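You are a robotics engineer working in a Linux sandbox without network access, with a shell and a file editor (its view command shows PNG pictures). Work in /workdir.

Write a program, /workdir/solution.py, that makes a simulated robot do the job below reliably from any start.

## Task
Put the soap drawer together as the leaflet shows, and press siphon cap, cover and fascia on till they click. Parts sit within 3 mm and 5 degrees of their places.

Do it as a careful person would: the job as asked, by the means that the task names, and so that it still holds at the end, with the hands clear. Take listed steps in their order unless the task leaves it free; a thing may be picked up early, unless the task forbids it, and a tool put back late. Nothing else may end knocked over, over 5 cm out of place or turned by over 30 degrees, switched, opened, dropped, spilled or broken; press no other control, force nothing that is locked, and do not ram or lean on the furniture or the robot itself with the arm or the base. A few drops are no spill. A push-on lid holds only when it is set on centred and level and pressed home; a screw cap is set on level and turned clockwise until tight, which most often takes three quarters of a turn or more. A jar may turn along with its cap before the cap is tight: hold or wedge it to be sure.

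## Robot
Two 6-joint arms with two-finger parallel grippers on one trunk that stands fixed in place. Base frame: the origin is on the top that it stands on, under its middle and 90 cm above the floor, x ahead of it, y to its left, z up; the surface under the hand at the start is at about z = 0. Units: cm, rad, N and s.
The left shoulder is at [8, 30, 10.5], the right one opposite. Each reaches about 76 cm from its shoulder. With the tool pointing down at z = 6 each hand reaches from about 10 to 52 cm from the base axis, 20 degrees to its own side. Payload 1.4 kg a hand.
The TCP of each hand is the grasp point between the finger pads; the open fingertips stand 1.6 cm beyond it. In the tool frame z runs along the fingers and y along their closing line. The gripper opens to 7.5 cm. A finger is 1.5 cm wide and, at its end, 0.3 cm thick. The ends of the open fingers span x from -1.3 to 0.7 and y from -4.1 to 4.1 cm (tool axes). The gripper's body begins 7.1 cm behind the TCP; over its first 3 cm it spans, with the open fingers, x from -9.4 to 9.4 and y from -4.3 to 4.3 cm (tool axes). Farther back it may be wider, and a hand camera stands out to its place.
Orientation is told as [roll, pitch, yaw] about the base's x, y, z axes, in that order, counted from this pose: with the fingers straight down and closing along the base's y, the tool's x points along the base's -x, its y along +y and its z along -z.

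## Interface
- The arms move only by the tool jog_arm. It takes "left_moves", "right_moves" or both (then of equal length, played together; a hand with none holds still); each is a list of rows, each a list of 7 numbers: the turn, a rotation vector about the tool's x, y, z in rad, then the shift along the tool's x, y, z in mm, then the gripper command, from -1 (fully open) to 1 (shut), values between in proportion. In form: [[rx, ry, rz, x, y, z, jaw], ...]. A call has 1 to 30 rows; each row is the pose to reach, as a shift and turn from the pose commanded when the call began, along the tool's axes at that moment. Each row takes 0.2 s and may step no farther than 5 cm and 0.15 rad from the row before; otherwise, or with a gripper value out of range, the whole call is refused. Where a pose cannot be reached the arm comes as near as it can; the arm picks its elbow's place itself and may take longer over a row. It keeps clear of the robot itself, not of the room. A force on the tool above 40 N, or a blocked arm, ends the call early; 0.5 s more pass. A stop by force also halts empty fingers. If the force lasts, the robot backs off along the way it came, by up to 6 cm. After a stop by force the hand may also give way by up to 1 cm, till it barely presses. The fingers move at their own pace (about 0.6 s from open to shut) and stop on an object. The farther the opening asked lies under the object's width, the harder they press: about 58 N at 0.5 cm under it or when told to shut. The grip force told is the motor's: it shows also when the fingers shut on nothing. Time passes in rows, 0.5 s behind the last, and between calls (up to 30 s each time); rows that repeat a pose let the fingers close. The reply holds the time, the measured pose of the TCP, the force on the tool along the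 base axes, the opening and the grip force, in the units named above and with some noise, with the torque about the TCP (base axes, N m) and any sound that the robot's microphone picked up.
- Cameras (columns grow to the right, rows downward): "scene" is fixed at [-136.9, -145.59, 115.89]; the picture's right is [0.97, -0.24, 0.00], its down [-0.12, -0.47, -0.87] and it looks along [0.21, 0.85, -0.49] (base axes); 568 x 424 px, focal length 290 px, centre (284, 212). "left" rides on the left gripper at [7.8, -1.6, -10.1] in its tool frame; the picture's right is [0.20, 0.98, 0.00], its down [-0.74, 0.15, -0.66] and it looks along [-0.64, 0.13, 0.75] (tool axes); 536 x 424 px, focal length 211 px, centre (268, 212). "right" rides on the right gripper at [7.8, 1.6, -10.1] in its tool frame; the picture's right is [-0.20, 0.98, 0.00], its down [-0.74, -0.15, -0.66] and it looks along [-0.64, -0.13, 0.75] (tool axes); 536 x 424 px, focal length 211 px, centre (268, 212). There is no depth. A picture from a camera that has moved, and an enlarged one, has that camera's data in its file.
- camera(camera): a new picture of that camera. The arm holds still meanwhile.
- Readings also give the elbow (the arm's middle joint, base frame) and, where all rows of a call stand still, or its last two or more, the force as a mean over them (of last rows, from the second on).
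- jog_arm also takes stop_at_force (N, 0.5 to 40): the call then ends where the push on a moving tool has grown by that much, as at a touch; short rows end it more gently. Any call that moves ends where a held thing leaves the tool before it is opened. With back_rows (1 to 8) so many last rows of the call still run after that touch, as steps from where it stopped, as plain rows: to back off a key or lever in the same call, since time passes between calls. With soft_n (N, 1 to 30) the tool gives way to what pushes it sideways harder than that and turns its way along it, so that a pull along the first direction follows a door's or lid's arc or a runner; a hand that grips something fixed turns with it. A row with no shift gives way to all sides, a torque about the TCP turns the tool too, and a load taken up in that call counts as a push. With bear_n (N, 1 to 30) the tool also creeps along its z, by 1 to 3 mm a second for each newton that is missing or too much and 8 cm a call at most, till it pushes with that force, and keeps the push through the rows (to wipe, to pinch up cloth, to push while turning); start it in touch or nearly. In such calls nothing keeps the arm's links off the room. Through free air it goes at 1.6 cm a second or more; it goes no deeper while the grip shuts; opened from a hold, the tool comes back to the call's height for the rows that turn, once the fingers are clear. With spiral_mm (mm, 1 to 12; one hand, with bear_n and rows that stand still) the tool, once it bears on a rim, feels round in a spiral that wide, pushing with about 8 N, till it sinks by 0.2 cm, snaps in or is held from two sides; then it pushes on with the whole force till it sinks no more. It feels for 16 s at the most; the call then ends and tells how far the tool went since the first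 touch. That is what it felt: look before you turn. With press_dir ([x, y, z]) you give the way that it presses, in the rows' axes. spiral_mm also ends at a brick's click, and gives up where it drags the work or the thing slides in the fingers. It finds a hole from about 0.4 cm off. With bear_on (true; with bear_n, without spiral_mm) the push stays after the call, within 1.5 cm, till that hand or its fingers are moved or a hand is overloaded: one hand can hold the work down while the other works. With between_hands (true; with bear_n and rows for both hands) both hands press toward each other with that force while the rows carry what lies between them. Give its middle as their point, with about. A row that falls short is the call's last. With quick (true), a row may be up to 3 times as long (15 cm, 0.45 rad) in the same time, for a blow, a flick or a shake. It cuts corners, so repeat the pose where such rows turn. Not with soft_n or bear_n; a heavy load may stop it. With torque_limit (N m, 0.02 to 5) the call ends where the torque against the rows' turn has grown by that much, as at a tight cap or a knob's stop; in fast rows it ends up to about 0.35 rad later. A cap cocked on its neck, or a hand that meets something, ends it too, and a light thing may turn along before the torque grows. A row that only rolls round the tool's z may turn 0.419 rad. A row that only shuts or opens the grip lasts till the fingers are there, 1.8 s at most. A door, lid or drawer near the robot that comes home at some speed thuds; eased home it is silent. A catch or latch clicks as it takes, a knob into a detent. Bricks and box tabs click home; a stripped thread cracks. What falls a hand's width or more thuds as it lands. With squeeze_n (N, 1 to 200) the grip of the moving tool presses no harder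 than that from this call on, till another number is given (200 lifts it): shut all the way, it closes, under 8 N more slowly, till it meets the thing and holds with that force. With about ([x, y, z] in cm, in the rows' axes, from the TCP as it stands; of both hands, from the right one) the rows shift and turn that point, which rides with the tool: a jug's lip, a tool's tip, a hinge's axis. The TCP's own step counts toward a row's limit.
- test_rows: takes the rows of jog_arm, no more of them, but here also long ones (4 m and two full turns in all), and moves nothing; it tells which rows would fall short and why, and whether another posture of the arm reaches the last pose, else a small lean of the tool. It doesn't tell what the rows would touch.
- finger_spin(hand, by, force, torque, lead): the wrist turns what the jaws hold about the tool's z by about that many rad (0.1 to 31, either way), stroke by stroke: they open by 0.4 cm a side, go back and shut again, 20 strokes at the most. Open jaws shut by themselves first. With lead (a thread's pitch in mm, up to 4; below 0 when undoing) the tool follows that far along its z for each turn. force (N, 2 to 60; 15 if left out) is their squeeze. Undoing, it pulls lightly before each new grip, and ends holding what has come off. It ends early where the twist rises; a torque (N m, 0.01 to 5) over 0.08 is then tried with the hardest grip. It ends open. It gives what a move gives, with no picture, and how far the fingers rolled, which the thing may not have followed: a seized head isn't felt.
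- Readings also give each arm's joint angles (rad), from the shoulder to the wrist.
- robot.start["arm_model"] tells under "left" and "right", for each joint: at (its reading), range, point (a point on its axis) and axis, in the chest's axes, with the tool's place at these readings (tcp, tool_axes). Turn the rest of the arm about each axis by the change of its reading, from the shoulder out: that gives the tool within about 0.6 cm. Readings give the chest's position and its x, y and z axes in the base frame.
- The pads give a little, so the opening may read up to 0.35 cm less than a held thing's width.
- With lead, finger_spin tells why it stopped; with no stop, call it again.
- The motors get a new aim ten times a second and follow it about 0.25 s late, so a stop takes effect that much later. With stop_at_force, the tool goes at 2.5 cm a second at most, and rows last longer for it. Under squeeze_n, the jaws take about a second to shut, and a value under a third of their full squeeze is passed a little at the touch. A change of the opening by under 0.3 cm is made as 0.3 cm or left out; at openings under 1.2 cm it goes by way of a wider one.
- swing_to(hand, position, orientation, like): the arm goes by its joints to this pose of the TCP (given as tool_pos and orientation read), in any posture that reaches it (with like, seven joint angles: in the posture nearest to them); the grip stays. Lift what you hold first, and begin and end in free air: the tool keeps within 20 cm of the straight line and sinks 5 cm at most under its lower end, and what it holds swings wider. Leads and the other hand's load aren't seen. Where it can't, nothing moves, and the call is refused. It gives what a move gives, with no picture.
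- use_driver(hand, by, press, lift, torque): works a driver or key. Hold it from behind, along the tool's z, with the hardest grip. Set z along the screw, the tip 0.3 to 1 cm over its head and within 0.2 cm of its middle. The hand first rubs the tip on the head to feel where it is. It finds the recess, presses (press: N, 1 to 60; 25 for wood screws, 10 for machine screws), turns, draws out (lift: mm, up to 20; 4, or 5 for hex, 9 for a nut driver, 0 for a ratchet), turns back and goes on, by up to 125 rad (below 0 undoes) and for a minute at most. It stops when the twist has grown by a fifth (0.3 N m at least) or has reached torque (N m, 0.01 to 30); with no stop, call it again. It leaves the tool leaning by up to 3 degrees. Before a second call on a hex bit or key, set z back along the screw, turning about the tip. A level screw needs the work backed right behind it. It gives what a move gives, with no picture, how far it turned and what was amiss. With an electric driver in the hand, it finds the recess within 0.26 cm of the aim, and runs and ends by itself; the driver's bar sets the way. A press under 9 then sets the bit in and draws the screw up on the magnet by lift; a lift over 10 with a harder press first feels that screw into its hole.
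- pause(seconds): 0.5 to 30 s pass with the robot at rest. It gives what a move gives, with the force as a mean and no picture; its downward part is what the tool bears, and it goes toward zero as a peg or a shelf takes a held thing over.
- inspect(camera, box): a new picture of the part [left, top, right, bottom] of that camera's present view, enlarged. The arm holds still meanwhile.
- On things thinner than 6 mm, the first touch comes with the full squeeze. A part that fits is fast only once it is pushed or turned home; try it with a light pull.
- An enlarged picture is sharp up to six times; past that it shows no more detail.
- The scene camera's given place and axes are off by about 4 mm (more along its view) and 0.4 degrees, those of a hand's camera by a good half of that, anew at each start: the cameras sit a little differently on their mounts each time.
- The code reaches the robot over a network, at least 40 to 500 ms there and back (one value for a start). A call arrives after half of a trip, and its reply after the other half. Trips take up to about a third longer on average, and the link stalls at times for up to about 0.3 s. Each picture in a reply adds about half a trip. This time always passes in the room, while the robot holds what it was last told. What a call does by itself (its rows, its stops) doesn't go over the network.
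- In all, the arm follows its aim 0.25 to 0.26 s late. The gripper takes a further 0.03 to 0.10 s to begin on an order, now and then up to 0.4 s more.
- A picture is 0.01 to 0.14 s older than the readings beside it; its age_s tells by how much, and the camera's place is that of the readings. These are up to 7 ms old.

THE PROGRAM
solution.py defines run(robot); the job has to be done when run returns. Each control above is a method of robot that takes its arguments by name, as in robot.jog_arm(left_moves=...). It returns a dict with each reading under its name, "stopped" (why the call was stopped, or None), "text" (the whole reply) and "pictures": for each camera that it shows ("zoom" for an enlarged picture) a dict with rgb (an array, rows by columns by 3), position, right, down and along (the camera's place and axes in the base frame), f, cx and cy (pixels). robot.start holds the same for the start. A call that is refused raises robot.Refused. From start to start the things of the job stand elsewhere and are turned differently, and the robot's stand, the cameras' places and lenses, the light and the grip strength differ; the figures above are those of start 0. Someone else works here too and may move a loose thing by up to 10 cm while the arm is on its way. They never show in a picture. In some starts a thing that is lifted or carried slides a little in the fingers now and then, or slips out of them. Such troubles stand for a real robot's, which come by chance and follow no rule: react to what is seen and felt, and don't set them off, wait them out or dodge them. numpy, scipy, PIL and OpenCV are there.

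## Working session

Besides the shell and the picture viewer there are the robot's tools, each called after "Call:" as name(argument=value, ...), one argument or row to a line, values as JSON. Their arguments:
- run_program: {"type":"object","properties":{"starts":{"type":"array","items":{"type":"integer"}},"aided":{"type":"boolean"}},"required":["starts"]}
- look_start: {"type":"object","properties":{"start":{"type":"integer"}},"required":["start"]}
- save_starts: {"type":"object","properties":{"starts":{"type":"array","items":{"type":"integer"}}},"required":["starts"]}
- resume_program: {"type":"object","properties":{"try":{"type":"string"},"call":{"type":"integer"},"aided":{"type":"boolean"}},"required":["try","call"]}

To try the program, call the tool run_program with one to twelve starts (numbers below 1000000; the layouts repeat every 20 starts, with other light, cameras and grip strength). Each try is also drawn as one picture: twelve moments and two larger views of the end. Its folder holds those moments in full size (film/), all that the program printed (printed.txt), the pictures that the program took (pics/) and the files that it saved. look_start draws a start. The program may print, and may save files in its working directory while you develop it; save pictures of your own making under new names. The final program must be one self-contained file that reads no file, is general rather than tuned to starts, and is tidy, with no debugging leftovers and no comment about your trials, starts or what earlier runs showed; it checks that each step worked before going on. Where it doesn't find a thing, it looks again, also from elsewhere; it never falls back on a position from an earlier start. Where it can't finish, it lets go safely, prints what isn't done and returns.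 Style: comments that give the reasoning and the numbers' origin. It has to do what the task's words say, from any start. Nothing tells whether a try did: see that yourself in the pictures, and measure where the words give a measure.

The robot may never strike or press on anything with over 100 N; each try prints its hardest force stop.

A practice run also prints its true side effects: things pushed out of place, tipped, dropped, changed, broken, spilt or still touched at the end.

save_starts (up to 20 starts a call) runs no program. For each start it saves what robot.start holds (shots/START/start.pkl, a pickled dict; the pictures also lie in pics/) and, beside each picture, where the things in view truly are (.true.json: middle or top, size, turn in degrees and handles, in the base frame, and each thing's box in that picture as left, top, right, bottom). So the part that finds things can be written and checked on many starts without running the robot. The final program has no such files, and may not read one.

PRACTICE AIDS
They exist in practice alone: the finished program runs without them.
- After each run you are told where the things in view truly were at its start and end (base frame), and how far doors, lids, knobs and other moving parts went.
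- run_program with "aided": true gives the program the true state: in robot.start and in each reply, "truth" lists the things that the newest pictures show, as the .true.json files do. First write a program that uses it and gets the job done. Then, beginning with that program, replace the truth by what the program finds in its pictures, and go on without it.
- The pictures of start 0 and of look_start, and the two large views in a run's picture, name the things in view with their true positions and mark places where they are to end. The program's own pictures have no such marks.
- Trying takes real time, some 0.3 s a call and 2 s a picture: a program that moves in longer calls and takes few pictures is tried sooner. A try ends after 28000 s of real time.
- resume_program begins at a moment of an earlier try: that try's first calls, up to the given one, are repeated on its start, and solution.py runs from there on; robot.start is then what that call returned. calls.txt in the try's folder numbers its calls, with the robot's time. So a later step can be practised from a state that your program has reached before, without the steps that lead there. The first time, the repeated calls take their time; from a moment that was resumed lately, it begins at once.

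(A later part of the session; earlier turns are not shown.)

```bash
cd /workdir; cut -c1-220 runs/007*/dbg.txt | head -120
```

```text
[1]     fit other [1] f=673 share 0.43 n 110 moved mm [ 1.37  0.11 -2.82] deg [ 0. -0. -0.]
[3]     fit tub [3] f=211 share 0.88 n 184 moved mm [ 5.67 -1.46 -0.7 ] deg [2.01 1.37 0.07]
[3]     fit tub [3] f=211 share 0.88 n 184 moved mm [ 5.06 -0.85 -1.16] deg [-0.92  1.52  0.05]
[3]     fit tub [3] f=211 share 0.88 n 184 moved mm [ 3.93 -2.18 -1.04] deg [-3.81  1.78 -2.97]
[3]     fit tub [3] f=211 share 0.88 n 185 moved mm [3.27 0.89 0.36] deg [4.96 1.21 0.09]
[4]     fit tub [4] f=546 share 0.96 n 494 moved mm [ 0.56  0.19 -0.8 ] deg [ 0.27 -0.17  0.19]
[6]     fit tub [6] f=342 share 0.87 n 351 moved mm [-0.24 -6.02 -0.15] deg [0.24 0.04 0.29]
[8]     fit tub [8] f=376 share 0.84 n 500 moved mm [1.92 2.24 0.24] deg [ 0.49  0.17 -0.14]
[10]     fit tub [10] f=412 share 0.75 n 474 moved mm [-1.   -1.28 -0.43] deg [ 0.28  0.05 -0.11]
[12]     fit tub [12] f=282 share 0.94 n 272 moved mm [-0.12 -1.77  0.73] deg [ 0.23 -0.28  0.22]
[13] left offsets [-0.   -0.4   0.33 -2.34 -1.38 -3.26] mount [-0.14 -0.01  0.28] tub [34.99 16.09  0.9   0.    0.    0.  ]
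[14]     fit other [14] f=682 share 0.66 n 139 moved mm [-0.39  1.9  -2.63] deg [-0. -0.  0.]
[16]     fit tub [16] f=211 share 0.13 n 36 moved mm [ -8.8  -13.93  12.52] deg [  1.2    2.5  -10.78]
[16]     fit tub [16] f=211 share 0.12 n 35 moved mm [ -6.9  -11.43  11.87] deg [ 1.05  2.68 -7.88]
[16]     fit tub [16] f=211 share 0.12 n 36 moved mm [-10.34 -13.25  12.28] deg [  1.35   2.47 -13.65]
[16]     fit tub [16] f=211 share 0.09 n 14 moved mm [ 2.04 -5.62 -0.75] deg [0.17 1.23 2.21]
[18]     fit tub [18] f=211 share 0.08 n 14 moved mm [ 1.34  3.69 -3.57] deg [ 2.    0.16 -1.29]
[18]     fit tub [18] f=211 share 0.10 n 19 moved mm [-6.73  0.02  4.46] deg [1.21 0.26 1.67]
[18]     fit tub [18] f=211 share 0.13 n 18 moved mm [-0.01  5.37  1.62] deg [ 2.5  -0.13 -0.91]
[18]     fit tub [18] f=211 share 0.07 n 15 moved mm [0.55 3.33 0.22] deg [ 1.86  0.08 -0.6 ]
[20]     fit tub [20] f=211 share 0.13 n 28 moved mm [ 2.71  3.95 -6.7 ] deg [ 3.84  2.94 -1.73]
[20]     fit tub [20] f=211 share 0.20 n 50 moved mm [ 11.19 -10.25  -7.4 ] deg [-2.71 -0.36 -1.06]
[20]     fit tub [20] f=211 share 0.19 n 24 moved mm [-2.59  3.4   1.58] deg [ 3.31  0.98 -0.36]
[20]     fit tub [20] f=211 share 0.18 n 51 moved mm [ 9.05  5.63 -8.27] deg [ 0.42  0.31 -0.16]
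[22]     fit tub [22] f=211 share 0.09 n 39 moved mm [ 26.09   6.73 -20.92] deg [ 0.83 -7.01 14.68]
[22]     fit tub [22] f=211 share 0.20 n 16 moved mm [ 3.68  0.32 -2.27] deg [-1.08 -0.43  5.34]
[22]     fit tub [22] f=211 share 0.11 n 24 moved mm [-9.45 -0.6   8.02] deg [0.58 1.18 2.52]
[22]     fit tub [22] f=211 share 0.10 n 17 moved mm [-1.4   1.34 -0.74] deg [0.68 0.44 0.42]
[24]     fit tub [24] f=211 share 0.00 n 0 moved mm [ 1.2  -1.18 -0.24] deg [ 0.08 -0.01  0.08]
[24]     fit tub [24] f=211 share 0.00 n 0 moved mm [-1.69 -1.08 -1.75] deg [ 0.3  -0.18 -0.42]
[24]     fit tub [24] f=211 share 0.04 n 5 moved mm [ 2.55 -4.25  3.47] deg [-0.22  0.39  1.78]
[24]     fit tub [24] f=211 share 0.00 n 0 moved mm [ 0.98 -6.69 -0.17] deg [0.05 0.01 2.66]
[26]     fit tub [26] f=211 share 0.24 n 55 moved mm [ 1.25 -2.84 -0.31] deg [-0.23  0.52 -1.88]
[26]     fit tub [26] f=211 share 0.24 n 55 moved mm [ 2.48 -0.62 -0.4 ] deg [-0.22  0.52 -4.88]
[26]     fit tub [26] f=211 share 0.09 n 43 moved mm [-5.86  2.13  3.77] deg [5.04 1.04 1.65]
[26]     fit tub [26] f=211 share 0.13 n 42 moved mm [1.1  3.37 0.04] deg [ 5.77  0.77 -2.63]
[28]     fit tub [28] f=211 share 0.20 n 48 moved mm [-2.09 -1.72 -5.42] deg [-3.38  3.95 -0.09]
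[28]     fit tub [28] f=211 share 0.13 n 36 moved mm [-6.42  3.5  11.73] deg [4.5  1.9  3.45]
[28]     fit tub [28] f=211 share 0.07 n 39 moved mm [ 1.67 -1.67 -5.68] deg [-5.72  3.79  0.47]
[28]     fit tub [28] f=211 share 0.14 n 42 moved mm [-1.94  3.53  2.56] deg [-0.56  2.05 -0.13]
[28] Traceback (most recent call last):
  File "solution.py", line 805, in run
    try: _run(_SPY[0])
         ~~~~^^^^^^^^^
  File "solution.py", line 744, in run
    m0=h.mount.copy(); job.calibrate(h); job.park(h)
                       ~~~~~~~~~~~~~^^^
  File "solution.py", line 666, in calibrate
    raise Trouble("the tub is nowhere to be seen")
<run_path>.Trouble: the tub is nowhere to be seen
```

```bash
cd /workdir && ls -la . src tools runs && cat build.sh && wc -l src/* tools/*
```

```text
.:
total 84
drwxr-xr-x 10 agent agent  4096 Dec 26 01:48 .
drwxr-xr-x 22 root  root   4096 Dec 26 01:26 ..
drwxr-xr-x  2 agent agent  4096 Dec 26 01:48 __pycache__
-rwxr-xr-x  1 agent agent   238 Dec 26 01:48 build.sh
drwxr-xr-x  2 agent agent  4096 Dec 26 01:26 pics
drwxr-xr-x  9 agent agent  4096 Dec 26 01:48 runs
drwxr-xr-x 22 agent agent  4096 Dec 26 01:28 shots
-rw-r--r--  1 agent agent 40539 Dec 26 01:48 solution.py
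drwxr-xr-x  2 agent agent  4096 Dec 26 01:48 src
drwxr-xr-x  3 agent agent  4096 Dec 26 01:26 start0
drwxr-xr-x  2 agent agent  4096 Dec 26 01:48 tools
drwxr-xr-x  2 agent agent  4096 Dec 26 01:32 view

runs:
total 36
drwxr-xr-x  9 agent agent 4096 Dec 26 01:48 .
drwxr-xr-x 10 agent agent 4096 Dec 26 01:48 ..
drwxr-xr-x  4 agent agent 4096 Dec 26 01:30 002_start0
drwxr-xr-x  4 agent agent 4096 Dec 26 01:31 003_start0
drwxr-xr-x  4 agent agent 4096 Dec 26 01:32 004_start4
drwxr-xr-x  4 agent agent 4096 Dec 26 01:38 005_start4
drwxr-xr-x  4 agent agent 4096 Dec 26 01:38 005_start7
drwxr-xr-x  4 agent agent 4096 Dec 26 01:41 006_start7
drwxr-xr-x  4 agent agent 4096 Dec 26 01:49 007_start7

src:
total 60
drwxr-xr-x  2 agent agent 4096 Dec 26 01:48 .
drwxr-xr-x 10 agent agent 4096 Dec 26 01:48 ..
-rw-r--r--  1 agent agent 1617 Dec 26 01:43 a_head.py
-rw-r--r--  1 agent agent 5090 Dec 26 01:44 b_shape.py
-rw-r--r--  1 agent agent 2673 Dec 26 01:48 c_parts.py
-rw-r--r--  1 agent agent 9793 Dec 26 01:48 d_vision.py
-rw-r--r--  1 agent agent 9113 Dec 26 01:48 e_hand.py
-rw-r--r--  1 agent agent 8489 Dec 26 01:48 f_job.py

tools:
total 100
drwxr-xr-x  2 agent agent 4096 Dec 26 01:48 .
drwxr-xr-x 10 agent agent 4096 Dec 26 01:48 ..
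-rw-r--r--  1 agent agent 1482 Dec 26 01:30 base.py
-rw-r--r--  1 agent agent 2901 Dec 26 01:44 cal2.py
-rw-r--r--  1 agent agent 2360 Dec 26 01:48 dev_tail.py
-rw-r--r--  1 agent agent 1404 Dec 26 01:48 exp1.py
-rw-r--r--  1 agent agent 1132 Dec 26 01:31 exp_head.py
-rw-r--r--  1 agent agent  832 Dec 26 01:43 fingcal.py
-rw-r--r--  1 agent agent 1051 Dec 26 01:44 fingcal2.py
-rw-r--r--  1 agent agent 5164 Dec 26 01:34 geo.py
-rw-r--r--  1 agent agent  988 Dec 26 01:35 kin1.py
-rw-r--r--  1 agent agent 2598 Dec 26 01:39 kin2.py
-rw-r--r--  1 agent agent  873 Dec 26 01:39 kin3.py
-rw-r--r--  1 agent agent  770 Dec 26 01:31 leaf.py
-rw-r--r--  1 agent agent  718 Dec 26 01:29 mont.py
-rw-r--r--  1 agent agent 2975 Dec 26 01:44 partcal.py
-rw-r--r--  1 agent agent 2890 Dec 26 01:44 parts.pkl
-rw-r--r--  1 agent agent  599 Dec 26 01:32 show.py
-rw-r--r--  1 agent agent 1136 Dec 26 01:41 tri.py
-rw-r--r--  1 agent agent 3044 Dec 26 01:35 tub.pkl
-rw-r--r--  1 agent agent 2583 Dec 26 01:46 tub2.pkl
-rw-r--r--  1 agent agent 2226 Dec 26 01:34 tubcal.py
-rw-r--r--  1 agent agent 1990 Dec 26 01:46 tubcal2.py
-rw-r--r--  1 agent agent 3488 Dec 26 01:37 tubfind.py
#!/bin/bash
# usage: build.sh [experiment.py] ; final: build.sh final
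cd /workdir
if [ "$1" = final ]; then cat src/[a-z]_*.py > solution.py
else cat src/[a-z]_*.py $1 tools/dev_tail.py > solution.py; fi
python3 -m py_compile solution.py
   58 src/a_head.py
  100 src/b_shape.py
   46 src/c_parts.py
  182 src/d_vision.py
  178 src/e_hand.py
  176 src/f_job.py
   31 tools/base.py
   50 tools/cal2.py
   43 tools/dev_tail.py
   25 tools/exp1.py
   23 tools/exp_head.py
   12 tools/fingcal.py
   17 tools/fingcal2.py
   97 tools/geo.py
   21 tools/kin1.py
   44 tools/kin2.py
   14 tools/kin3.py
   18 tools/leaf.py
   14 tools/mont.py
   38 tools/partcal.py
    7 tools/parts.pkl
   13 tools/show.py
   21 tools/tri.py
   10 tools/tub.pkl
    4 tools/tub2.pkl
   32 tools/tubcal.py
   22 tools/tubcal2.py
   55 tools/tubfind.py
 1351 total
```

```bash
cd /workdir && cat src/a_head.py src/b_shape.py src/c_parts.py
```

```text
"""Assemble the soap drawer: siphon cap, cover, gate, bleach insert, fascia (the leaflet's order).

The arms' readings are degrees off, and the fits leave about a millimetre of play, so nothing is
placed by dead reckoning. The outlines of known shapes are fitted to the hand cameras' pictures;
the held part and the tub are seen in the same picture, and the hand is steered by their offset.
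Units: cm, rad, N. A pose is a 4 x 4 matrix.
"""
import itertools

import cv2
import numpy as np
from scipy.optimize import least_squares
from scipy.spatial import ConvexHull
from scipy.spatial.transform import Rotation

# ---------------------------------------------------------------------------------- poses

DOWN = np.diag([-1.0, 1.0, -1.0])  # the tool's axes at orientation [0, 0, 0]


def pose(shift=(0, 0, 0), turn=(0, 0, 0)):
    """Pose from a shift and a rotation vector or matrix."""
    out = np.eye(4)
    turn = np.asarray(turn, float)
    out[:3, :3] = turn if turn.ndim == 2 else cv2.Rodrigues(turn)[0]
    out[:3, 3] = shift
    return out


def inv(a):
    return pose(-a[:3, :3].T @ a[:3, 3], a[:3, :3].T)


def apply(a, points):
    return np.asarray(points, float) @ a[:3, :3].T + a[:3, 3]


def turn_of(a):
    return Rotation.from_matrix(a[:3, :3]).as_rotvec()


def twist(a):
    """Shift and rotation vector of a pose, as six numbers."""
    return np.r_[a[:3, 3], turn_of(a)]


def yaw_of(a):
    return np.arctan2(a[1, 0] - a[0, 1], a[0, 0] + a[1, 1])


def raised(a, height):
    return pose((0, 0, height)) @ a


def unit(v):
    return v / (np.linalg.norm(v, axis=-1, keepdims=True) + 1e-12)


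# ---------------------------------------------------------------------------------- shapes

def box(x0, x1, y0, y1, z0, z1, r=0.0):
    """A convex piece is its corners and the radius by which they are padded (rounded edges)."""
    return np.array(list(itertools.product((x0 + r, x1 - r), (y0 + r, y1 - r), (z0 + r, z1 - r)))), r


def drum(x, y, profile):
    """An upright round piece from (radius, height) pairs."""
    a = np.arange(32) * np.pi / 16
    return np.concatenate([np.c_[x + r * np.cos(a), y + r * np.sin(a), 0 * a + z] for r, z in profile]), 0.0


class Shape:
    """A union of convex pieces."""

    def __init__(self, pieces):
        self.pieces = pieces
        planes = [np.unique(ConvexHull(v).equations.round(6), axis=0) - (0, 0, 0, r) for v, r in pieces]
        self.first = np.cumsum([0] + [len(p) for p in planes[:-1]])
        self.planes = np.concatenate(planes)
        self.low = np.min([v.min(0) - r for v, r in pieces], axis=0)
        self.high = np.max([v.max(0) + r for v, r in pieces], axis=0)
        self.middle = (self.low + self.high) / 2
        self.corners = np.array(list(itertools.product(*zip(self.low, self.high))))

    def entry(self, seen, rays, grow=0.0):
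        """How far each ray of a camera goes till it enters each piece; seen: pose in that camera."""
        normals = self.planes[:, :3] @ seen[:3, :3].T
        slope = rays @ normals.T + 1e-12
        far = (normals @ seen[:3, 3] - self.planes[:, 3] + grow) / slope
        enter = np.maximum.reduceat(np.where(slope < 0, far, -np.inf), self.first, axis=1)
        leave = np.minimum.reduceat(np.where(slope > 0, far, np.inf), self.first, axis=1)
        return np.where((enter < leave) & (leave > 0), enter, np.inf)

    def outline(self, seen, picture, others=(), inner=False):
        """Visible points on the outline (camera frame), with the outward normals in the picture.

        others: (shape, pose in the camera) of what may hide it. inner: also edges that stand
        before other pieces of the same shape.
        """
        points, outward, owner = [], [], []
        for k, (corners, r) in enumerate(self.pieces):
            v = apply(seen, corners)
            if v[:, 2].min() < 0.5:
                continue
            a = v[cv2.convexHull((v[:, :2] / v[:, 2:]).astype(np.float32), returnPoints=False)[:, 0]]
            b = np.roll(a, -1, axis=0)
            side = unit(np.cross(a, b))
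            side *= -np.sign(side @ v.mean(0))[:, None]
            # One point every 4 pixels or so.
            ends = np.r_[0, np.cumsum(np.linalg.norm(np.cross(unit(a), unit(b)), axis=1))] * picture.f / 4
            along = np.arange(0.5, ends[-1])
            edge = np.searchsorted(ends, along) - 1
            part = ((along - ends[edge]) / np.diff(ends)[edge])[:, None]
            points.append(a[edge] + part * (b - a)[edge] + r * side[edge])
            outward.append(side[edge])
            owner.append(np.full(len(edge), k))
        if not points:
            return np.zeros((0, 3)), np.zeros((0, 2))
        points, outward, owner = map(np.concatenate, (points, outward, owner))
        keep = picture.holds(points, 5)
        points, outward, owner = points[keep], outward[keep], owner[keep]
        far = np.linalg.norm(points, axis=1)
        # A ray just beside a real edge runs on freely; at a seam it meets the next piece at once.
        beside = unit(points + 0.08 * outward)
        own = self.entry(seen, beside)
        own[np.arange(len(owner)), owner] = np.inf
        keep = own.min(1, initial=np.inf) > (far + 0.4 if inner else 1e6)
        for shape, at in others:
            keep &= shape.entry(at, unit(points), 0.1).min(1, initial=np.inf) > far - 0.15
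        return points[keep], unit(outward[keep, :2])

    def mask(self, seen, picture):
        out = np.zeros(picture.rgb.shape[:2], np.uint8)
        for corners, _ in self.pieces:
            v = apply(seen, corners)
            if v[:, 2].min() > 0.5:
                hull = cv2.convexHull(np.clip(picture.project(v) * 4, -3e4, 3e4).astype(np.int32))
                cv2.fillConvexPoly(out, hull, 1, shift=2)
        return out > 0


def tube(x, y, corner, z0, z1, r=0.0):
    """An upright piece, 2x by 2y, with rounded corners."""
    a = np.linspace(0, np.pi / 2, 5)
    arc = np.c_[x - corner + (corner - r) * np.cos(a), y - corner + (corner - r) * np.sin(a)]
    return np.array([(*(p * s), z) for s in itertools.product((1, -1), repeat=2) for p in arc
                     for z in (z0 + r, z1 - r)]), r


def fingers(opening, whole=True):
    """The gripper in its tool frame, as measured from its outline; whole=False: the tips only."""
    cuts = [(1.6, -0.42, 0.7, 0.28), (-1.05, -2.66, 0.69, 0.75), (-6.2, -5.5, 1.1, 2.5)]  # z, x from, x to, thickness
    pieces = [(np.array([(x, side * (opening / 2 + y), z) for z, x0, x1, thick in cuts[k:k + 2]
                         for x in (x0, x1) for y in (0, thick)]), 0.0)
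              for side in (1, -1) for k in range(1 + whole)]
    return Shape(pieces + [box(-6.0, 1.5, -7.0, 7.0, -9.0, -5.9)] * whole)


# ---------------------------------------------------------------------------------- the kit
# Sizes were measured by fitting these shapes to enlarged pictures from several sides. Each thing's
# frame lies under its middle, on what it stands on; x runs from the drawer's front to its back.

BOARD = 0.9  # height of the project board's top
RIM = 6.4  # the tub's rim and its floor, over the board
FLOOR = 1.3


class Thing:
    """place: its frame in the tub's when it is home; entry: from how high it is guided there.

    grip: where the middle of the fingertips' end belongs; width: what the fingers hold there.
    """

    def __init__(self, name, colour, pieces, place=(0, 0, 0), entry=0.0, grip=(0, 0, 0), width=0.0, clicks=False):
        self.name, self.colour, self.shape = name, colour, Shape(pieces)
        self.place, self.entry, self.grip, self.width, self.clicks = pose(place), entry, np.array(grip), width, clicks


def peg(x, y, top):
    return drum(x, y, [(0.41, FLOOR), (0.41, top - 0.15), (0.26, top)])


TUB = Thing("tub", "white", [
    box(-11.2, 11.14, -7.5, 7.5, 0.9, FLOOR, 0.12),  # floor and front ledge
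    *(box(-8.81, 11.14, y - 0.15, y + 0.15, 0.9, RIM, 0.12) for y in (-7.35, -2.85, 1.45, 7.35)),
    *(box(x - 0.15, x + 0.15, -7.5, 7.5, 0.9, RIM, 0.12) for x in (-8.66, 10.99)),
    box(2.87, 3.17, -2.85, 1.45, 0.9, RIM, 0.12),  # back wall of the softener cell
    peg(0.5, -0.7, 4.8), peg(-10.04, 5.0, 4.9), peg(-10.04, -5.0, 4.9)])  # siphon tube, fascia pins
CAP = Thing("siphon cap", "blue", [drum(0, 0, [(0.8, 0), (0.85, 0.05), (0.85, 3.73), (0.74, 3.9)])],
            place=(0.5, -0.7, 1.5), entry=3.3, grip=(0, 0, 2.7), width=1.7, clicks=True)
COVER = Thing("softener cover", "blue", [
    box(-6, -5, -2.3, 2.3, 0.8, 1.1), box(-0.6, 6, -2.3, 2.3, 0.8, 1.1),  # the plate around its window
    box(-6, 6, 1.3, 2.3, 0.8, 1.1), box(-6, 6, -2.3, -1.3, 0.8, 1.1),
    box(3.1, 3.6, -1.4, 1.4, 0.9, 2.6, 0.15)],
    place=(-2.82, -0.7, RIM - 0.8), entry=0.8, grip=(3.35, 0, 1.4), width=0.5, clicks=True)
GATE = Thing("liquid gate", "mint", [box(-0.25, 0.25, -2.7, 2.7, 0, 4.8), box(-0.25, 0.25, -1.3, 1.3, 4.6, 6.8, 0.15)],
             place=(5.12, 4.4, FLOOR), entry=5.1, grip=(0, 0, 5.3), width=0.5)
INSERT = Thing("bleach insert", "yellow", [tube(3.5, 2.0, 0.45, 0, 4.6, 0.1), box(-0.17, 0.17, -1.3, 1.3, 4.4, 6.6, 0.1)],
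               place=(-4.9, -5.1, FLOOR), entry=5.4, grip=(0, 0, 5.1), width=0.35)
FASCIA = Thing("drawer fascia", "black", [box(-1.1, 1.1, -8.5, 8.5, 0, 7.4, 0.12)],
               place=(-10.04, 0, FLOOR), entry=5.4, grip=(0, 0, 5.8), width=2.2, clicks=True)
PARTS = (CAP, COVER, GATE, INSERT, FASCIA)
```

```bash
cd /workdir && cat src/d_vision.py
```

```text
# ---------------------------------------------------------------------------------- pictures

def ramp(value, low, high):
    return np.clip((value - low) / (high - low), 0, 1)


class Picture:
    def __init__(self, data):
        self.rgb = cv2.GaussianBlur(data["rgb"].astype(np.float32), (0, 0), 0.7)
        self.f = data["f"]
        self.centre = np.array([data["cx"], data["cy"]]) - 0.5  # pixel indices name pixel centres
        self.size = np.array(self.rgb.shape[1::-1])
        self.cues = {}

    def project(self, points):
        return self.centre + self.f * points[..., :2] / np.maximum(points[..., 2:], 1e-3)

    def ray(self, pixel):
        return unit(np.r_[(np.asarray(pixel) - self.centre) / self.f, 1])

    def holds(self, points, margin=0):
        at = self.project(points)
        return ((at > margin) & (at < self.size - 1 - margin)).all(-1)

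    def cue(self, colour):
        """From 0 to 1: how well each pixel has that colour. Ratios of channels hardly change with the light."""
        if colour not in self.cues:
            r, g, b = np.log(cv2.GaussianBlur(self.rgb, (0, 0), 0.8) + 8).transpose(2, 0, 1)
            green = np.minimum(g - r, g - b + 0.06)
            if colour == "blue":
                out = ramp(b - r, 0.35, 0.75) * ramp(b - g, 0.0, 0.2)
            elif colour == "yellow":
                out = ramp(g - b, 0.55, 0.9) * ramp(r - g, -0.1, 0.0)
            elif colour == "green":
                out = ramp(green, 0.05, 0.15) * ramp(b - g, 0.1, 0.0)
            elif colour == "mint":  # the board's hue, but about twice as bright
                board = np.median(g[green > 0.15]) if (green > 0.15).any() else 4.4
                out = ramp(green, 0.03, 0.12) * ramp(b - g, 0.1, 0.0) * ramp(g - board, 0.1, 0.5)
            else:  # black
                out = ramp(g - (r + b) / 2, 0.16, 0.06) * ramp(r - b, 0.3, 0.15) * ramp(g, 5.1, 4.6) * ramp(b - r, 0.6, 0.4)
            self.cues[colour] = out.astype(np.float32)
        return self.cues[colour]

    def edges(self, at, normals, reach, colour):
        """Distance along each normal to the edge of a thing of that colour, and how clear it is."""
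        steps = np.arange(-reach - 2, reach + 2.01, 0.5)
        line = at[:, None] + steps[None, :, None] * normals[:, None]
        across = normals[:, None, ::-1] * (1, -1)

        def sample(image):
            return sum(cv2.remap(image, (line + k * across).astype(np.float32), None, cv2.INTER_CUBIC,
                                 borderMode=cv2.BORDER_REPLICATE) for k in (-1.5, 0, 1.5)) / 3

        rgb = sample(self.rgb)
        drop = rgb[:, 3:-5] - rgb[:, 5:-3]
        if colour == "white":  # the rim is brighter than what lies behind it
            sharp = drop.mean(2)
            clear = ramp(sharp, 1.5, 12)
        else:
            sharp = np.linalg.norm(drop, axis=2)
            cue = sample(self.cue(colour))
            clear = ramp(sharp, 1.5, 8) * ramp(cue[:, :-8] - cue[:, 8:], 0.03, 0.35)
        steps = steps[4:-4]
        before, here, after = sharp[:, :-2], sharp[:, 1:-1], sharp[:, 2:]
        score = clear[:, 1:-1] * ((here > before) & (here >= after))
        best = (score * np.abs(here) ** 0.3 * np.exp(-(steps[1:-1] / reach) ** 2)).argmax(1)
        pick = np.arange(len(at)), best
        bend = np.minimum(before[pick] - 2 * here[pick] + after[pick], -1e-6)
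        return steps[best + 1] + np.clip((before[pick] - after[pick]) / (4 * bend), -0.3, 0.3), score[pick]


def fit(pictures, shape, colour, seen, spread, slack, others=(), prior=None):
    """Fit a shape's outline to pictures from one camera pose.

    seen: first guess of its pose in the camera, good to about slack cm. prior (or that guess) is
    believed within spread, six deviations along and about the shape's axes at its middle.
    Returns the pose, the share of the outline that lies on an edge, and the number of such points.
    """
    middle = pose(shape.middle)
    prior = (seen if prior is None else prior) @ middle
    share, count = 0.0, 0
    for level in (1.0, 0.7, 0.45, 0.25, 0.12, 0.0, 0.0):
        found = []
        for picture in pictures:
            points, normals = shape.outline(seen, picture, others, inner=colour == "white")
            if len(points):
                reach = np.ceil(np.clip(level * slack * picture.f / np.median(points[:, 2]), 2, 40))
                at = picture.project(points)
                offset, clear = picture.edges(at, normals, reach, colour)
                line = np.einsum("ij,ij->i", at - picture.centre, normals) + offset
                found.append(np.c_[apply(inv(seen @ middle), points), normals * picture.f, line, clear, 0 * line + reach])
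        if not found:
            return seen, 0.0, 0
        found = np.concatenate(found)
        local, normals, (line, clear, reach) = found[:, :3], found[:, 3:5], found[:, 5:].T
        now = seen @ middle
        for _ in range(4):
            points = apply(now, local)
            reading = np.einsum("ij,ij->i", points[:, :2], normals) / points[:, 2]
            slope = np.c_[normals, -reading] / points[:, 2:] @ now[:3, :3]
            slope = np.c_[slope, np.cross(local, slope)]
            miss = line - reading
            # Neighbouring points err alike, so each counts as good to only 1.5 pixels.
            weight = clear / (1 + (miss / (reach / 4)) ** 2) / 1.5 ** 2
            belief = 1 / np.square(spread)
            step = np.linalg.solve(slope.T * weight @ slope + np.diag(belief),
                                   slope.T @ (weight * miss) + belief * twist(inv(now) @ prior))
            now = now @ pose(step[:3], step[3:])
        seen = now @ inv(middle)
        # A shape that has slid along its long edges still lies on most of them, so the share is
        # taken for the level direction that is held worst.
        hit = (np.abs(miss) < 1.0) & (clear > 0.2)
        hold = unit(slope[:, :2])
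        share = np.linalg.eigvals(np.linalg.solve(hold.T @ hold + np.eye(2), hold[hit].T @ hold[hit])).real.min()
        count = int(hit.sum())
    return seen, share, count


def upright(at):
    return pose((at[0, 3], at[1, 3], BOARD), (0, 0, yaw_of(at)))


def tub_guesses(picture, eye, tilts):
    """Likely poses of the tub in the camera: the pattern of its rims, matched in the rims' plane."""
    cell, cells, inner = 0.3, 200, 88
    pattern = np.zeros((4, inner, inner), np.float32)  # brightness falls toward +y, -y, +x, -x

    def index(value):
        return int(round(value / cell + inner / 2))

    for k, y in ((0, 7.5), (0, 1.6), (0, -2.7), (0, -7.2), (1, 7.2), (1, 1.3), (1, -3.0), (1, -7.5)):
        pattern[k, index(-8.8):index(11.1), index(y)] = 1
    for k, x, y0, y1 in ((2, 11.1, -7.5, 7.5), (2, -8.5, -7.5, 7.5), (2, 3.2, -2.7, 1.3), (3, 10.8, -7.5, 7.5), (3, 2.9, -2.7, 1.3)):
        pattern[k, index(x), index(y0):index(y1)] = 1
    grey = np.log(picture.rgb.min(2) + 20)
    lens = np.array([[picture.f, 0, picture.centre[0]], [0, picture.f, picture.centre[1]], [0, 0, 1]])
    grid = np.array([[cell, 0, -cells * cell / 2], [0, cell, -cells * cell / 2], [0, 0, 1]])
    ahead = eye[:2, 3] + 16 * unit(eye[:2, 2])  # the middle of what the camera sees of the board
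    guesses = []
    for a, b, yaw in itertools.product(tilts, tilts, np.radians(np.arange(-33, 34, 3))):
        plane = inv(pose(eye[:3, 3], pose(turn=(a, b, 0))[:3, :3] @ eye[:3, :3])) @ pose((*ahead, BOARD + RIM), (0, 0, yaw))
        flat = cv2.warpPerspective(grey, lens @ plane[:3, [1, 0, 3]] @ grid, (cells, cells),
                                   flags=cv2.INTER_LINEAR | cv2.WARP_INVERSE_MAP, borderMode=cv2.BORDER_REPLICATE)
        dx, dy = np.gradient(flat)
        match = sum(cv2.matchTemplate(cv2.dilate(np.clip(slope, 0, 0.12), np.ones((1, 3) if k < 2 else (3, 1))),
                                      pattern[k], cv2.TM_CCORR) for k, slope in enumerate((-dy, dy, -dx, dx)))
        best = np.array(np.unravel_index(match.argmax(), match.shape))
        guesses.append((match.max(), plane @ pose((*((best + (inner - cells) / 2) * cell), -RIM))))
    return [seen for _, seen in sorted(guesses, key=lambda g: -g[0])[:4]]


def part_guesses(picture, eye, part, others):
    """Likely poses of a part in the camera: its silhouette, laid over each patch of its colour."""
    shape = part.shape
    free = ~cv2.dilate(np.uint8(np.any([s.mask(at, picture) for s, at in others], axis=0)), np.ones((5, 5))).astype(bool)
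    patches = cv2.morphologyEx(np.uint8((picture.cue(part.colour) > 0.5) & free), cv2.MORPH_OPEN, np.ones((2, 2)))
    count, labels, stats, centres = cv2.connectedComponentsWithStats(cv2.dilate(patches, np.ones((3, 3))))

    def on_board(pixel):
        ray = eye[:3, :3] @ picture.ray(pixel)
        return eye[:2, 3] + ray[:2] * (BOARD + shape.middle[2] - eye[2, 3]) / min(ray[2], -0.05)

    guesses = []
    for k in range(1, count):
        aim = on_board(centres[k])
        if stats[k, 4] < 60 or not 12 < aim[0] < 52 or np.linalg.norm(aim - eye[:2, 3]) > 36:
            continue
        patch = (labels == k) & (patches > 0)
        for yaw in [0] if part is CAP else np.radians(np.arange(-45, 46, 9)):
            at = pose((*aim, BOARD), (0, 0, yaw))
            for _ in range(4):
                seen = inv(eye) @ at
                mask = shape.mask(seen, picture) & free
                moments = cv2.moments(np.uint8(mask), True)
                if not 0.3 < moments["m00"] / stats[k, 4] < 5:
                    break
                at[:2, 3] += aim - on_board(np.array([moments["m10"], moments["m01"]]) / moments["m00"])
            else:
                guesses.append(((mask & patch).sum() / (mask | patch).sum(), seen))
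    return [seen for overlap, seen in sorted(guesses, key=lambda g: -g[0])[:4] if overlap > 0.35]
```

```bash
cd /workdir && cat src/e_hand.py src/f_job.py
```

```text
# ---------------------------------------------------------------------------------- the arms

OPEN = 7.5
JOINTS = [0, 1, 3, 4, 5, 6]  # the third of the seven readings is no joint


class Trouble(Exception):
    """A step did not work out."""


class Hand:
    """One arm. Its poses are in the board's true frame: the readings, corrected by joint offsets."""

    def __init__(self, robot, side, readings):
        self.robot, self.side, self.readings = robot, side, readings
        model = robot.start["arm_model"][side]
        chest = pose(robot.start["chest position"], np.transpose(robot.start["chest axes"]))
        self.zero = np.array(model["at"])[JOINTS]
        self.limits = np.array(model["range"])[JOINTS]
        self.points = apply(chest, np.array(model["point"])[JOINTS])
        self.axes = unit(np.array(model["axis"])[JOINTS] @ chest[:3, :3].T)
        self.home = chest @ pose(model["tcp"], Rotation.from_matrix(np.transpose(model["tool_axes"])).as_matrix())
        camera = robot.start["pictures"][side]
        axes = Rotation.from_matrix(np.transpose([camera[k] for k in ("right", "down", "along")])).as_matrix()
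        self.mount = inv(self.read_pose()) @ pose(camera["position"], axes)  # the camera in the tool's frame
        self.offsets = np.zeros(6)
        self.jaw = -1.0
        self.part = None  # what it holds, and that part's pose in the tool's frame
        self.held = None

    # -- kinematics

    def read(self, name):
        return self.readings[f"{self.side}_{name}"]

    def read_pose(self):
        return pose(self.read("tool_pos"), Rotation.from_euler("xyz", self.read("orientation")).as_matrix() @ DOWN)

    def joints(self):
        return np.array(self.read("joint angles"))[JOINTS]

    def forward(self, joints, slope=False):
        chain, axes, points = np.eye(4), [], []
        for axis, point, angle in zip(self.axes, self.points, joints - self.zero):
            axes.append(chain[:3, :3] @ axis)
            points.append(chain[:3, :3] @ point + chain[:3, 3])
            link = pose(turn=axis * angle)
            link[:3, 3] = point - link[:3, :3] @ point
            chain = chain @ link
        tool = chain @ self.home
        return (tool, np.c_[np.cross(axes, tool[:3, 3] - points), axes].T) if slope else tool

    def azimuth(self, point):
        return np.arctan2(*(point[:2] - self.points[0, :2])[::-1])

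    def solve(self, target, joints=None):
        """Joint readings that put the tool at target, and the least room (rad) left to a joint's end."""
        if joints is None:  # elbow up, tool down, facing the target
            joints = np.array([self.azimuth(target[:3, 3]) * self.axes[0, 2], 0.4, 1.4, 1.3, 1.57, 0.0])
        scale = np.array([1, 1, 1, 20, 20, 20])  # a turn counts as a shift at 20 cm
        for _ in range(30):
            tool, slope = self.forward(joints + self.offsets, True)
            miss = scale * np.r_[target[:3, 3] - tool[:3, 3], turn_of(target @ inv(tool))]
            if np.abs(miss).max() < 0.003:
                joints[5] = (joints[5] + np.pi) % (2 * np.pi) - np.pi
                return joints, np.minimum(joints - self.limits[:, 0], self.limits[:, 1] - joints).min()
            slope = scale[:, None] * slope
            step = np.linalg.solve(slope.T @ slope + 0.3 * np.eye(6), slope.T @ miss)
            joints = joints + step * min(1, 0.5 / np.abs(step).max())
        return joints, -1.0

    def leaned(self, target, joints=None):
        """Like solve; but where the wrist can't point down that high, the tool leans outward."""
        azimuth = self.azimuth(target[:3, 3])
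        for lean in np.arange(0, 1.0, 0.04):
            turn = pose(turn=(lean * np.sin(azimuth), -lean * np.cos(azimuth), 0))[:3, :3]
            found, room = self.solve(pose(target[:3, 3], turn @ target[:3, :3]), None if joints is None else joints.copy())
            if room > -1 and self.limits[3, 1] - found[3] > 0.04:
                return np.clip(found, self.limits[:, 0] + 0.03, self.limits[:, 1] - 0.03)
        raise Trouble(f"the {self.side} hand can't reach {target[:3, 3].round()}")

    def tool(self, joints=None, read=None):
        """The tool's true pose. The read pose is finer than the joint readings, so it is kept as the base."""
        joints, read = (self.joints(), self.read_pose()) if joints is None else (joints, read)
        return self.forward(joints + self.offsets) @ inv(self.forward(joints)) @ read

    def eye(self):
        return self.tool() @ self.mount

    def gripper(self):
        """The gripper's shape and its pose in the camera."""
        return fingers(self.read("opening")), inv(self.mount)

    # -- moving

    def jog(self, rows, **options):
        reply = self.robot.jog_arm(**{f"{self.side}_moves": [[float(v) for v in row] for row in rows]}, **options)
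        self.readings.update(reply)
        return reply

    def follow(self, steps, **options):
        """Go through a list of joint readings, and let the arm settle at the last."""
        before = self.read_pose()
        steps = [self.forward(joints) for joints in steps]
        steps.append(steps[-1])
        for first in range(0, len(steps), 30):
            rows = [inv(before) @ step for step in steps[first:first + 30]]
            reply = self.jog([[*turn_of(row), *row[:3, 3] * 10, self.jaw] for row in rows], **options)
            if reply["stopped"]:
                break
            before = before @ rows[-1]
        return reply

    def line(self, targets, pace=2.0):
        """Joint readings along straight lines through the targets, at most pace cm apart."""
        steps = [self.joints()]
        here = self.tool()
        for target in targets:
            start, end = steps[-1], self.leaned(target)
            count = max(np.linalg.norm(target[:3, 3] - here[:3, 3]) / pace, np.abs(end - start)[[0, 4, 5]].sum() / 0.11,
                        np.linalg.norm(turn_of(inv(here) @ self.forward(end + self.offsets))) / 0.11)
            for share in np.linspace(0, 1, int(count) + 2)[1:-1]:
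                # The turn follows the joints, so that the wrist goes round the way it can.
                joints = start + share * (end - start)
                point = here[:3, 3] + share * (target[:3, 3] - here[:3, 3])
                steps.append(self.leaned(pose(point, self.forward(joints + self.offsets)[:3, :3]), joints))
            steps.append(end)
            here = self.forward(end + self.offsets)
        return steps[1:]

    def move(self, *targets, pace=2.0, **options):
        return self.follow(self.line(targets, pace), **options)

    def grip(self, opening):
        self.jaw = float(np.clip(1 - 2 * opening / OPEN, -1, 1))
        return self.jog([[0, 0, 0, 0, 0, 0, self.jaw]] * 2)

    # -- seeing

    def look(self, points=None, margin=0.0):
        """A picture; enlarged so that it just holds these points (camera frame) and margin cm more."""
        if points is not None:
            camera = self.robot.start["pictures"][self.side]
            size = np.array(camera["rgb"].shape[1::-1])
            depth = np.maximum(points[:, 2:], 2)
            at = (camera["cx"], camera["cy"]) + camera["f"] * points[:, :2] / depth
            low = np.clip((at - margin * camera["f"] / depth).min(0), 0, size)
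            high = np.clip((at + margin * camera["f"] / depth).max(0), 0, size)
            span = np.ceil(size * max(((high - low) / size).max(), 1 / 5.9))  # sharp up to six times
            if span[0] < 0.9 * size[0]:
                corner = np.clip((low + high - span) // 2, 0, size - span)
                reply = self.robot.inspect(camera=self.side, box=[int(v) for v in (*corner, *(corner + span))])
                return Picture(reply["pictures"]["zoom"])
        return Picture(self.robot.camera(camera=self.side)["pictures"][self.side])

    def find_fingertips(self):
        """The camera sits a few millimetres off on its mount; the fingertips in its picture tell by how much."""
        tips, seen = fingers(self.read("opening"), whole=False), inv(self.mount)
        picture = self.look(apply(seen, [(0.7, y, z) for y in (-4.2, 4.2) for z in (0, 1.6)]), 0.8)
        seen, share, _ = fit([picture], tips, "black", seen, [0.5] * 3 + [1e-4] * 3, 0.6)
        if share > 0.4:
            self.mount = inv(seen)
        return share > 0.4

    def calibrate(self, views):
        """Joint offsets under which the tub stands still and level in all views. Returns the worst miss."""
        def misses(x):
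            self.offsets = x[:6]
            tub = pose((x[6], x[7], BOARD), (0, 0, x[8]))
            errors = [twist(inv(tub) @ self.tool(joints, read) @ self.mount @ seen) for joints, read, seen in views]
            # Views agree to about 0.06 cm and 0.004 rad; the offsets are a few degrees.
            return np.r_[(np.array(errors) / ([0.06] * 3 + [0.004] * 3)).ravel(), x[:6] / 0.03]

        tub = self.tool(*views[-1][:2]) @ self.mount @ views[-1][2]
        result = least_squares(misses, np.r_[self.offsets, tub[:2, 3], yaw_of(tub)], x_scale="jac")
        return np.abs(misses(result.x)[:-6]).max()


# ---------------------------------------------------------------------------------- the job

RESTING = [2.0, 2.0, 0.25, 0.012, 0.012, 0.3]  # how well a calibrated hand knows a standing thing's pose
UNSURE = [3.0, 3.0, 2.0, 0.08, 0.08, 0.3]  # the same before calibration
TRAVEL = 14.0  # at this height the fingertips pass 3 cm over the finished drawer


def pointing(point, yaw=0.0, pitch=0.0):
    """Tool pose: fingers down, turned by yaw; a pitch below 0 points them away from the camera."""
    return pose(point, Rotation.from_euler("yz", (pitch, yaw)).as_matrix() @ DOWN)


def grasp_of(part, yaw, pitch):
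    """The tool's pose in the part's frame, with the lowest corner of the fingertips at the grip's height."""
    tool = pointing((0, 0, 0), yaw, pitch)
    pad = apply(tool, (-0.05, 0, 1.1))
    lowest = apply(tool, [(-0.42, 0, 1.6), (0.7, 0, 1.6)])[:, 2].min()
    tool[:3, 3] = part.grip - (pad[0], pad[1], lowest)
    return tool


class Job:
    def __init__(self, robot):
        self.readings = dict(robot.start)
        self.hands = [Hand(robot, side, self.readings) for side in ("left", "right")]
        self.where = {}  # last seen poses of the tub and the loose parts
        self.home = []  # parts that are in the tub

    # -- knowing where things are

    def things(self, skip=None):
        found = {thing: at for thing, at in self.where.items()}
        found.update({part: self.where[TUB] @ part.place for part in self.home})
        return {thing: at for thing, at in found.items() if thing is not skip}

    def hiding(self, hand, thing):
        """All that may stand between a hand's camera and the thing."""
        to_eye = inv(hand.eye())
        others = [hand.gripper()] + [(other.shape, to_eye @ at) for other, at in self.things(thing).items()]
        if hand.part not in (None, thing):
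            others.append((hand.part.shape, inv(hand.mount) @ hand.held))
        return others

    def track(self, hand, thing, slack=0.8, spread=RESTING):
        """The thing's pose as this hand sees it now, if it is about where it was; else None."""
        eye = hand.eye()
        seen = inv(eye) @ self.where[thing]
        picture = hand.look(apply(seen, thing.shape.corners), slack)
        seen, share, count = fit([picture], thing.shape, thing.colour, seen, spread, slack, self.hiding(hand, thing))
        if share < 0.5 or count < 40:
            return None
        self.where[thing] = upright(eye @ seen)
        return eye @ seen

    def search(self, hand, thing, picture=None, spread=RESTING):
        """Look for the thing in the whole picture."""
        picture, eye, others = picture or hand.look(), hand.eye(), self.hiding(hand, thing)
        if thing is TUB:
            guesses = tub_guesses(picture, eye, np.radians([-6, -3, 0, 3, 6]) if spread is UNSURE else [0])
        else:
            guesses = part_guesses(picture, eye, thing, others)
        fits = [fit([picture], thing.shape, thing.colour, seen, spread, 1.0, others) for seen in guesses]
        before = self.where.get(thing)
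        for seen, share, count in sorted(fits, key=lambda f: -f[1] * f[2])[:2]:
            if share > 0.4:
                eye = hand.eye()
                picture = hand.look(apply(seen, thing.shape.corners), 0.8)
                seen, share, count = fit([picture], thing.shape, thing.colour, seen, spread, 0.5, others)
                if share > 0.55 and count > 60:
                    self.where[thing] = upright(eye @ seen)
                    return eye @ seen
        return None

    def lookouts(self, hand):
        """Poses from which a hand overlooks its side of the board."""
        inward = -np.sign(hand.points[0, 1])
        for azimuth, yaw in ((0.7, 0.2), (0.0, 0.0), (0.7, 0.9), (-0.6, -0.3), (1.0, 0.5), (0.2, 1.2), (0.2, -1.0)):
            point = hand.points[0, :2] + 21 * np.array([np.cos(azimuth), inward * np.sin(azimuth)])
            yield pointing((*point, 16.5), inward * yaw)

    def travel(self, hand, target, **options):
        """Up, across and down, with an empty hand."""
        here = hand.tool()
        top = max(TRAVEL, min(here[2, 3], target[2, 3]))
        way = [raised(at, top - at[2, 3]) for at in (here, target) if at[2, 3] < top - 0.5]
        if hand.move(*way, target, pace=3.0, **options)["stopped"]:
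            raise Trouble(f"the {hand.side} hand met something on its way")

    def park(self, hand):
        self.travel(hand, pointing((26, hand.points[0, 1], 15.5)))

    def calibrate(self, hand):
        """Find the tub, and look at it from several postures."""
        tips = hand.find_fingertips()
        for lookout in self.lookouts(hand):
            self.travel(hand, lookout)
            tips = tips or hand.find_fingertips()
            tub = self.search(hand, TUB, spread=UNSURE)
            if tub is not None:
                break
        else:
            raise Trouble("the tub is nowhere to be seen")
        views = [(hand.joints(), hand.read_pose(), inv(hand.eye()) @ tub)]
        hand.calibrate(views)
        self.where[TUB] = upright(hand.eye() @ views[0][2])
        inward = -np.sign(hand.points[0, 1])
        for reach, yaw, height in ((33, 0.0, 14), (30, 1.5, 15), (24, 1.2, 14), (36, 0.8, 13)):
            middle = self.where[TUB][:2, 3]
            towards = middle - 5 * np.array([np.cos(inward * yaw), np.sin(inward * yaw)]) - hand.points[0, :2]
            if np.linalg.norm(towards) > 40:  # from afar, the camera has to face the tub
                yaw, reach = 0.7 + yaw / 2, reach + 4
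            self.travel(hand, pointing((*(hand.points[0, :2] + reach * unit(towards)), height), inward * yaw))
            tub = self.track(hand, TUB, 1.2, UNSURE)
            if tub is None:
                tub = self.search(hand, TUB, spread=UNSURE)
            if tub is None:
                continue
            view = (hand.joints(), hand.read_pose(), inv(hand.eye()) @ tub)
            views.append(view)
            if hand.calibrate(views) > 8:  # the tub has been moved since the earlier views
                views = [view]
                hand.calibrate(views)
            self.where[TUB] = upright(hand.eye() @ view[2])

    def survey(self, parts):
        """Look around until these parts are found."""
        for part in parts:
            self.where.pop(part, None)
        for lookouts in zip(*map(self.lookouts, self.hands)):
            for hand, lookout in zip(self.hands, lookouts):
                missing = [part for part in parts if part not in self.where]
                if not missing:
                    return
                self.travel(hand, lookout)
                picture = hand.look()
                for part in missing:
                    self.search(hand, part, picture)

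    # -- picking up

    def plan(self, part, start, end, entry, hands=None):
        """The hand and grasp that reach both poses with the least lean, as (cost, hand, grasp, start)."""
        options = []
        yaws = [0.0] if part is CAP else [-np.pi / 2, np.pi / 2]
        pitches = [-0.2, -0.35, -0.5] if part is CAP else [0.0, -0.15, 0.15, -0.3, 0.3]
        for hand, yaw in itertools.product(hands or self.hands, yaws):
            for cost, pitch in enumerate(pitches):
                grasp = grasp_of(part, yaw, pitch)
                if all(hand.solve(raised(at, up) @ grasp)[1] > 0.07
                       for at, up in ((end, entry + 0.6), (end, 0), (start, 2.5), (start, 0))):
                    options.append((cost, hand, grasp))
                    break
        return min(options, key=lambda option: option[0], default=None)

    def pick(self, hand, part, grasp):
        hand.grip(part.width + 3.0)
        self.travel(hand, raised(self.where[part], 4.0) @ grasp)
        for height in (4.0, 2.2, 0.0, 0.0):
            at = self.track(hand, part)
            if at is None:
                raise Trouble(f"the {part.name} is not where it was")
            hand.move(raised(at, height) @ grasp, pace=1.0)
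        at = self.track(hand, part)
        hand.grip(0)
        hand.part, hand.held = part, inv(hand.tool()) @ at
        del self.where[part]
        self.check_held(hand)

    def check_held(self, hand):
        part = hand.part
        seen = inv(hand.mount) @ hand.held
        picture = hand.look(apply(seen, part.shape.corners), 0.5)
        seen, share, count = fit([picture], part.shape, part.colour, seen, [0.2] * 3 + [0.03] * 3, 0.4, self.hiding(hand, part))
        hand.held = hand.mount @ seen
```

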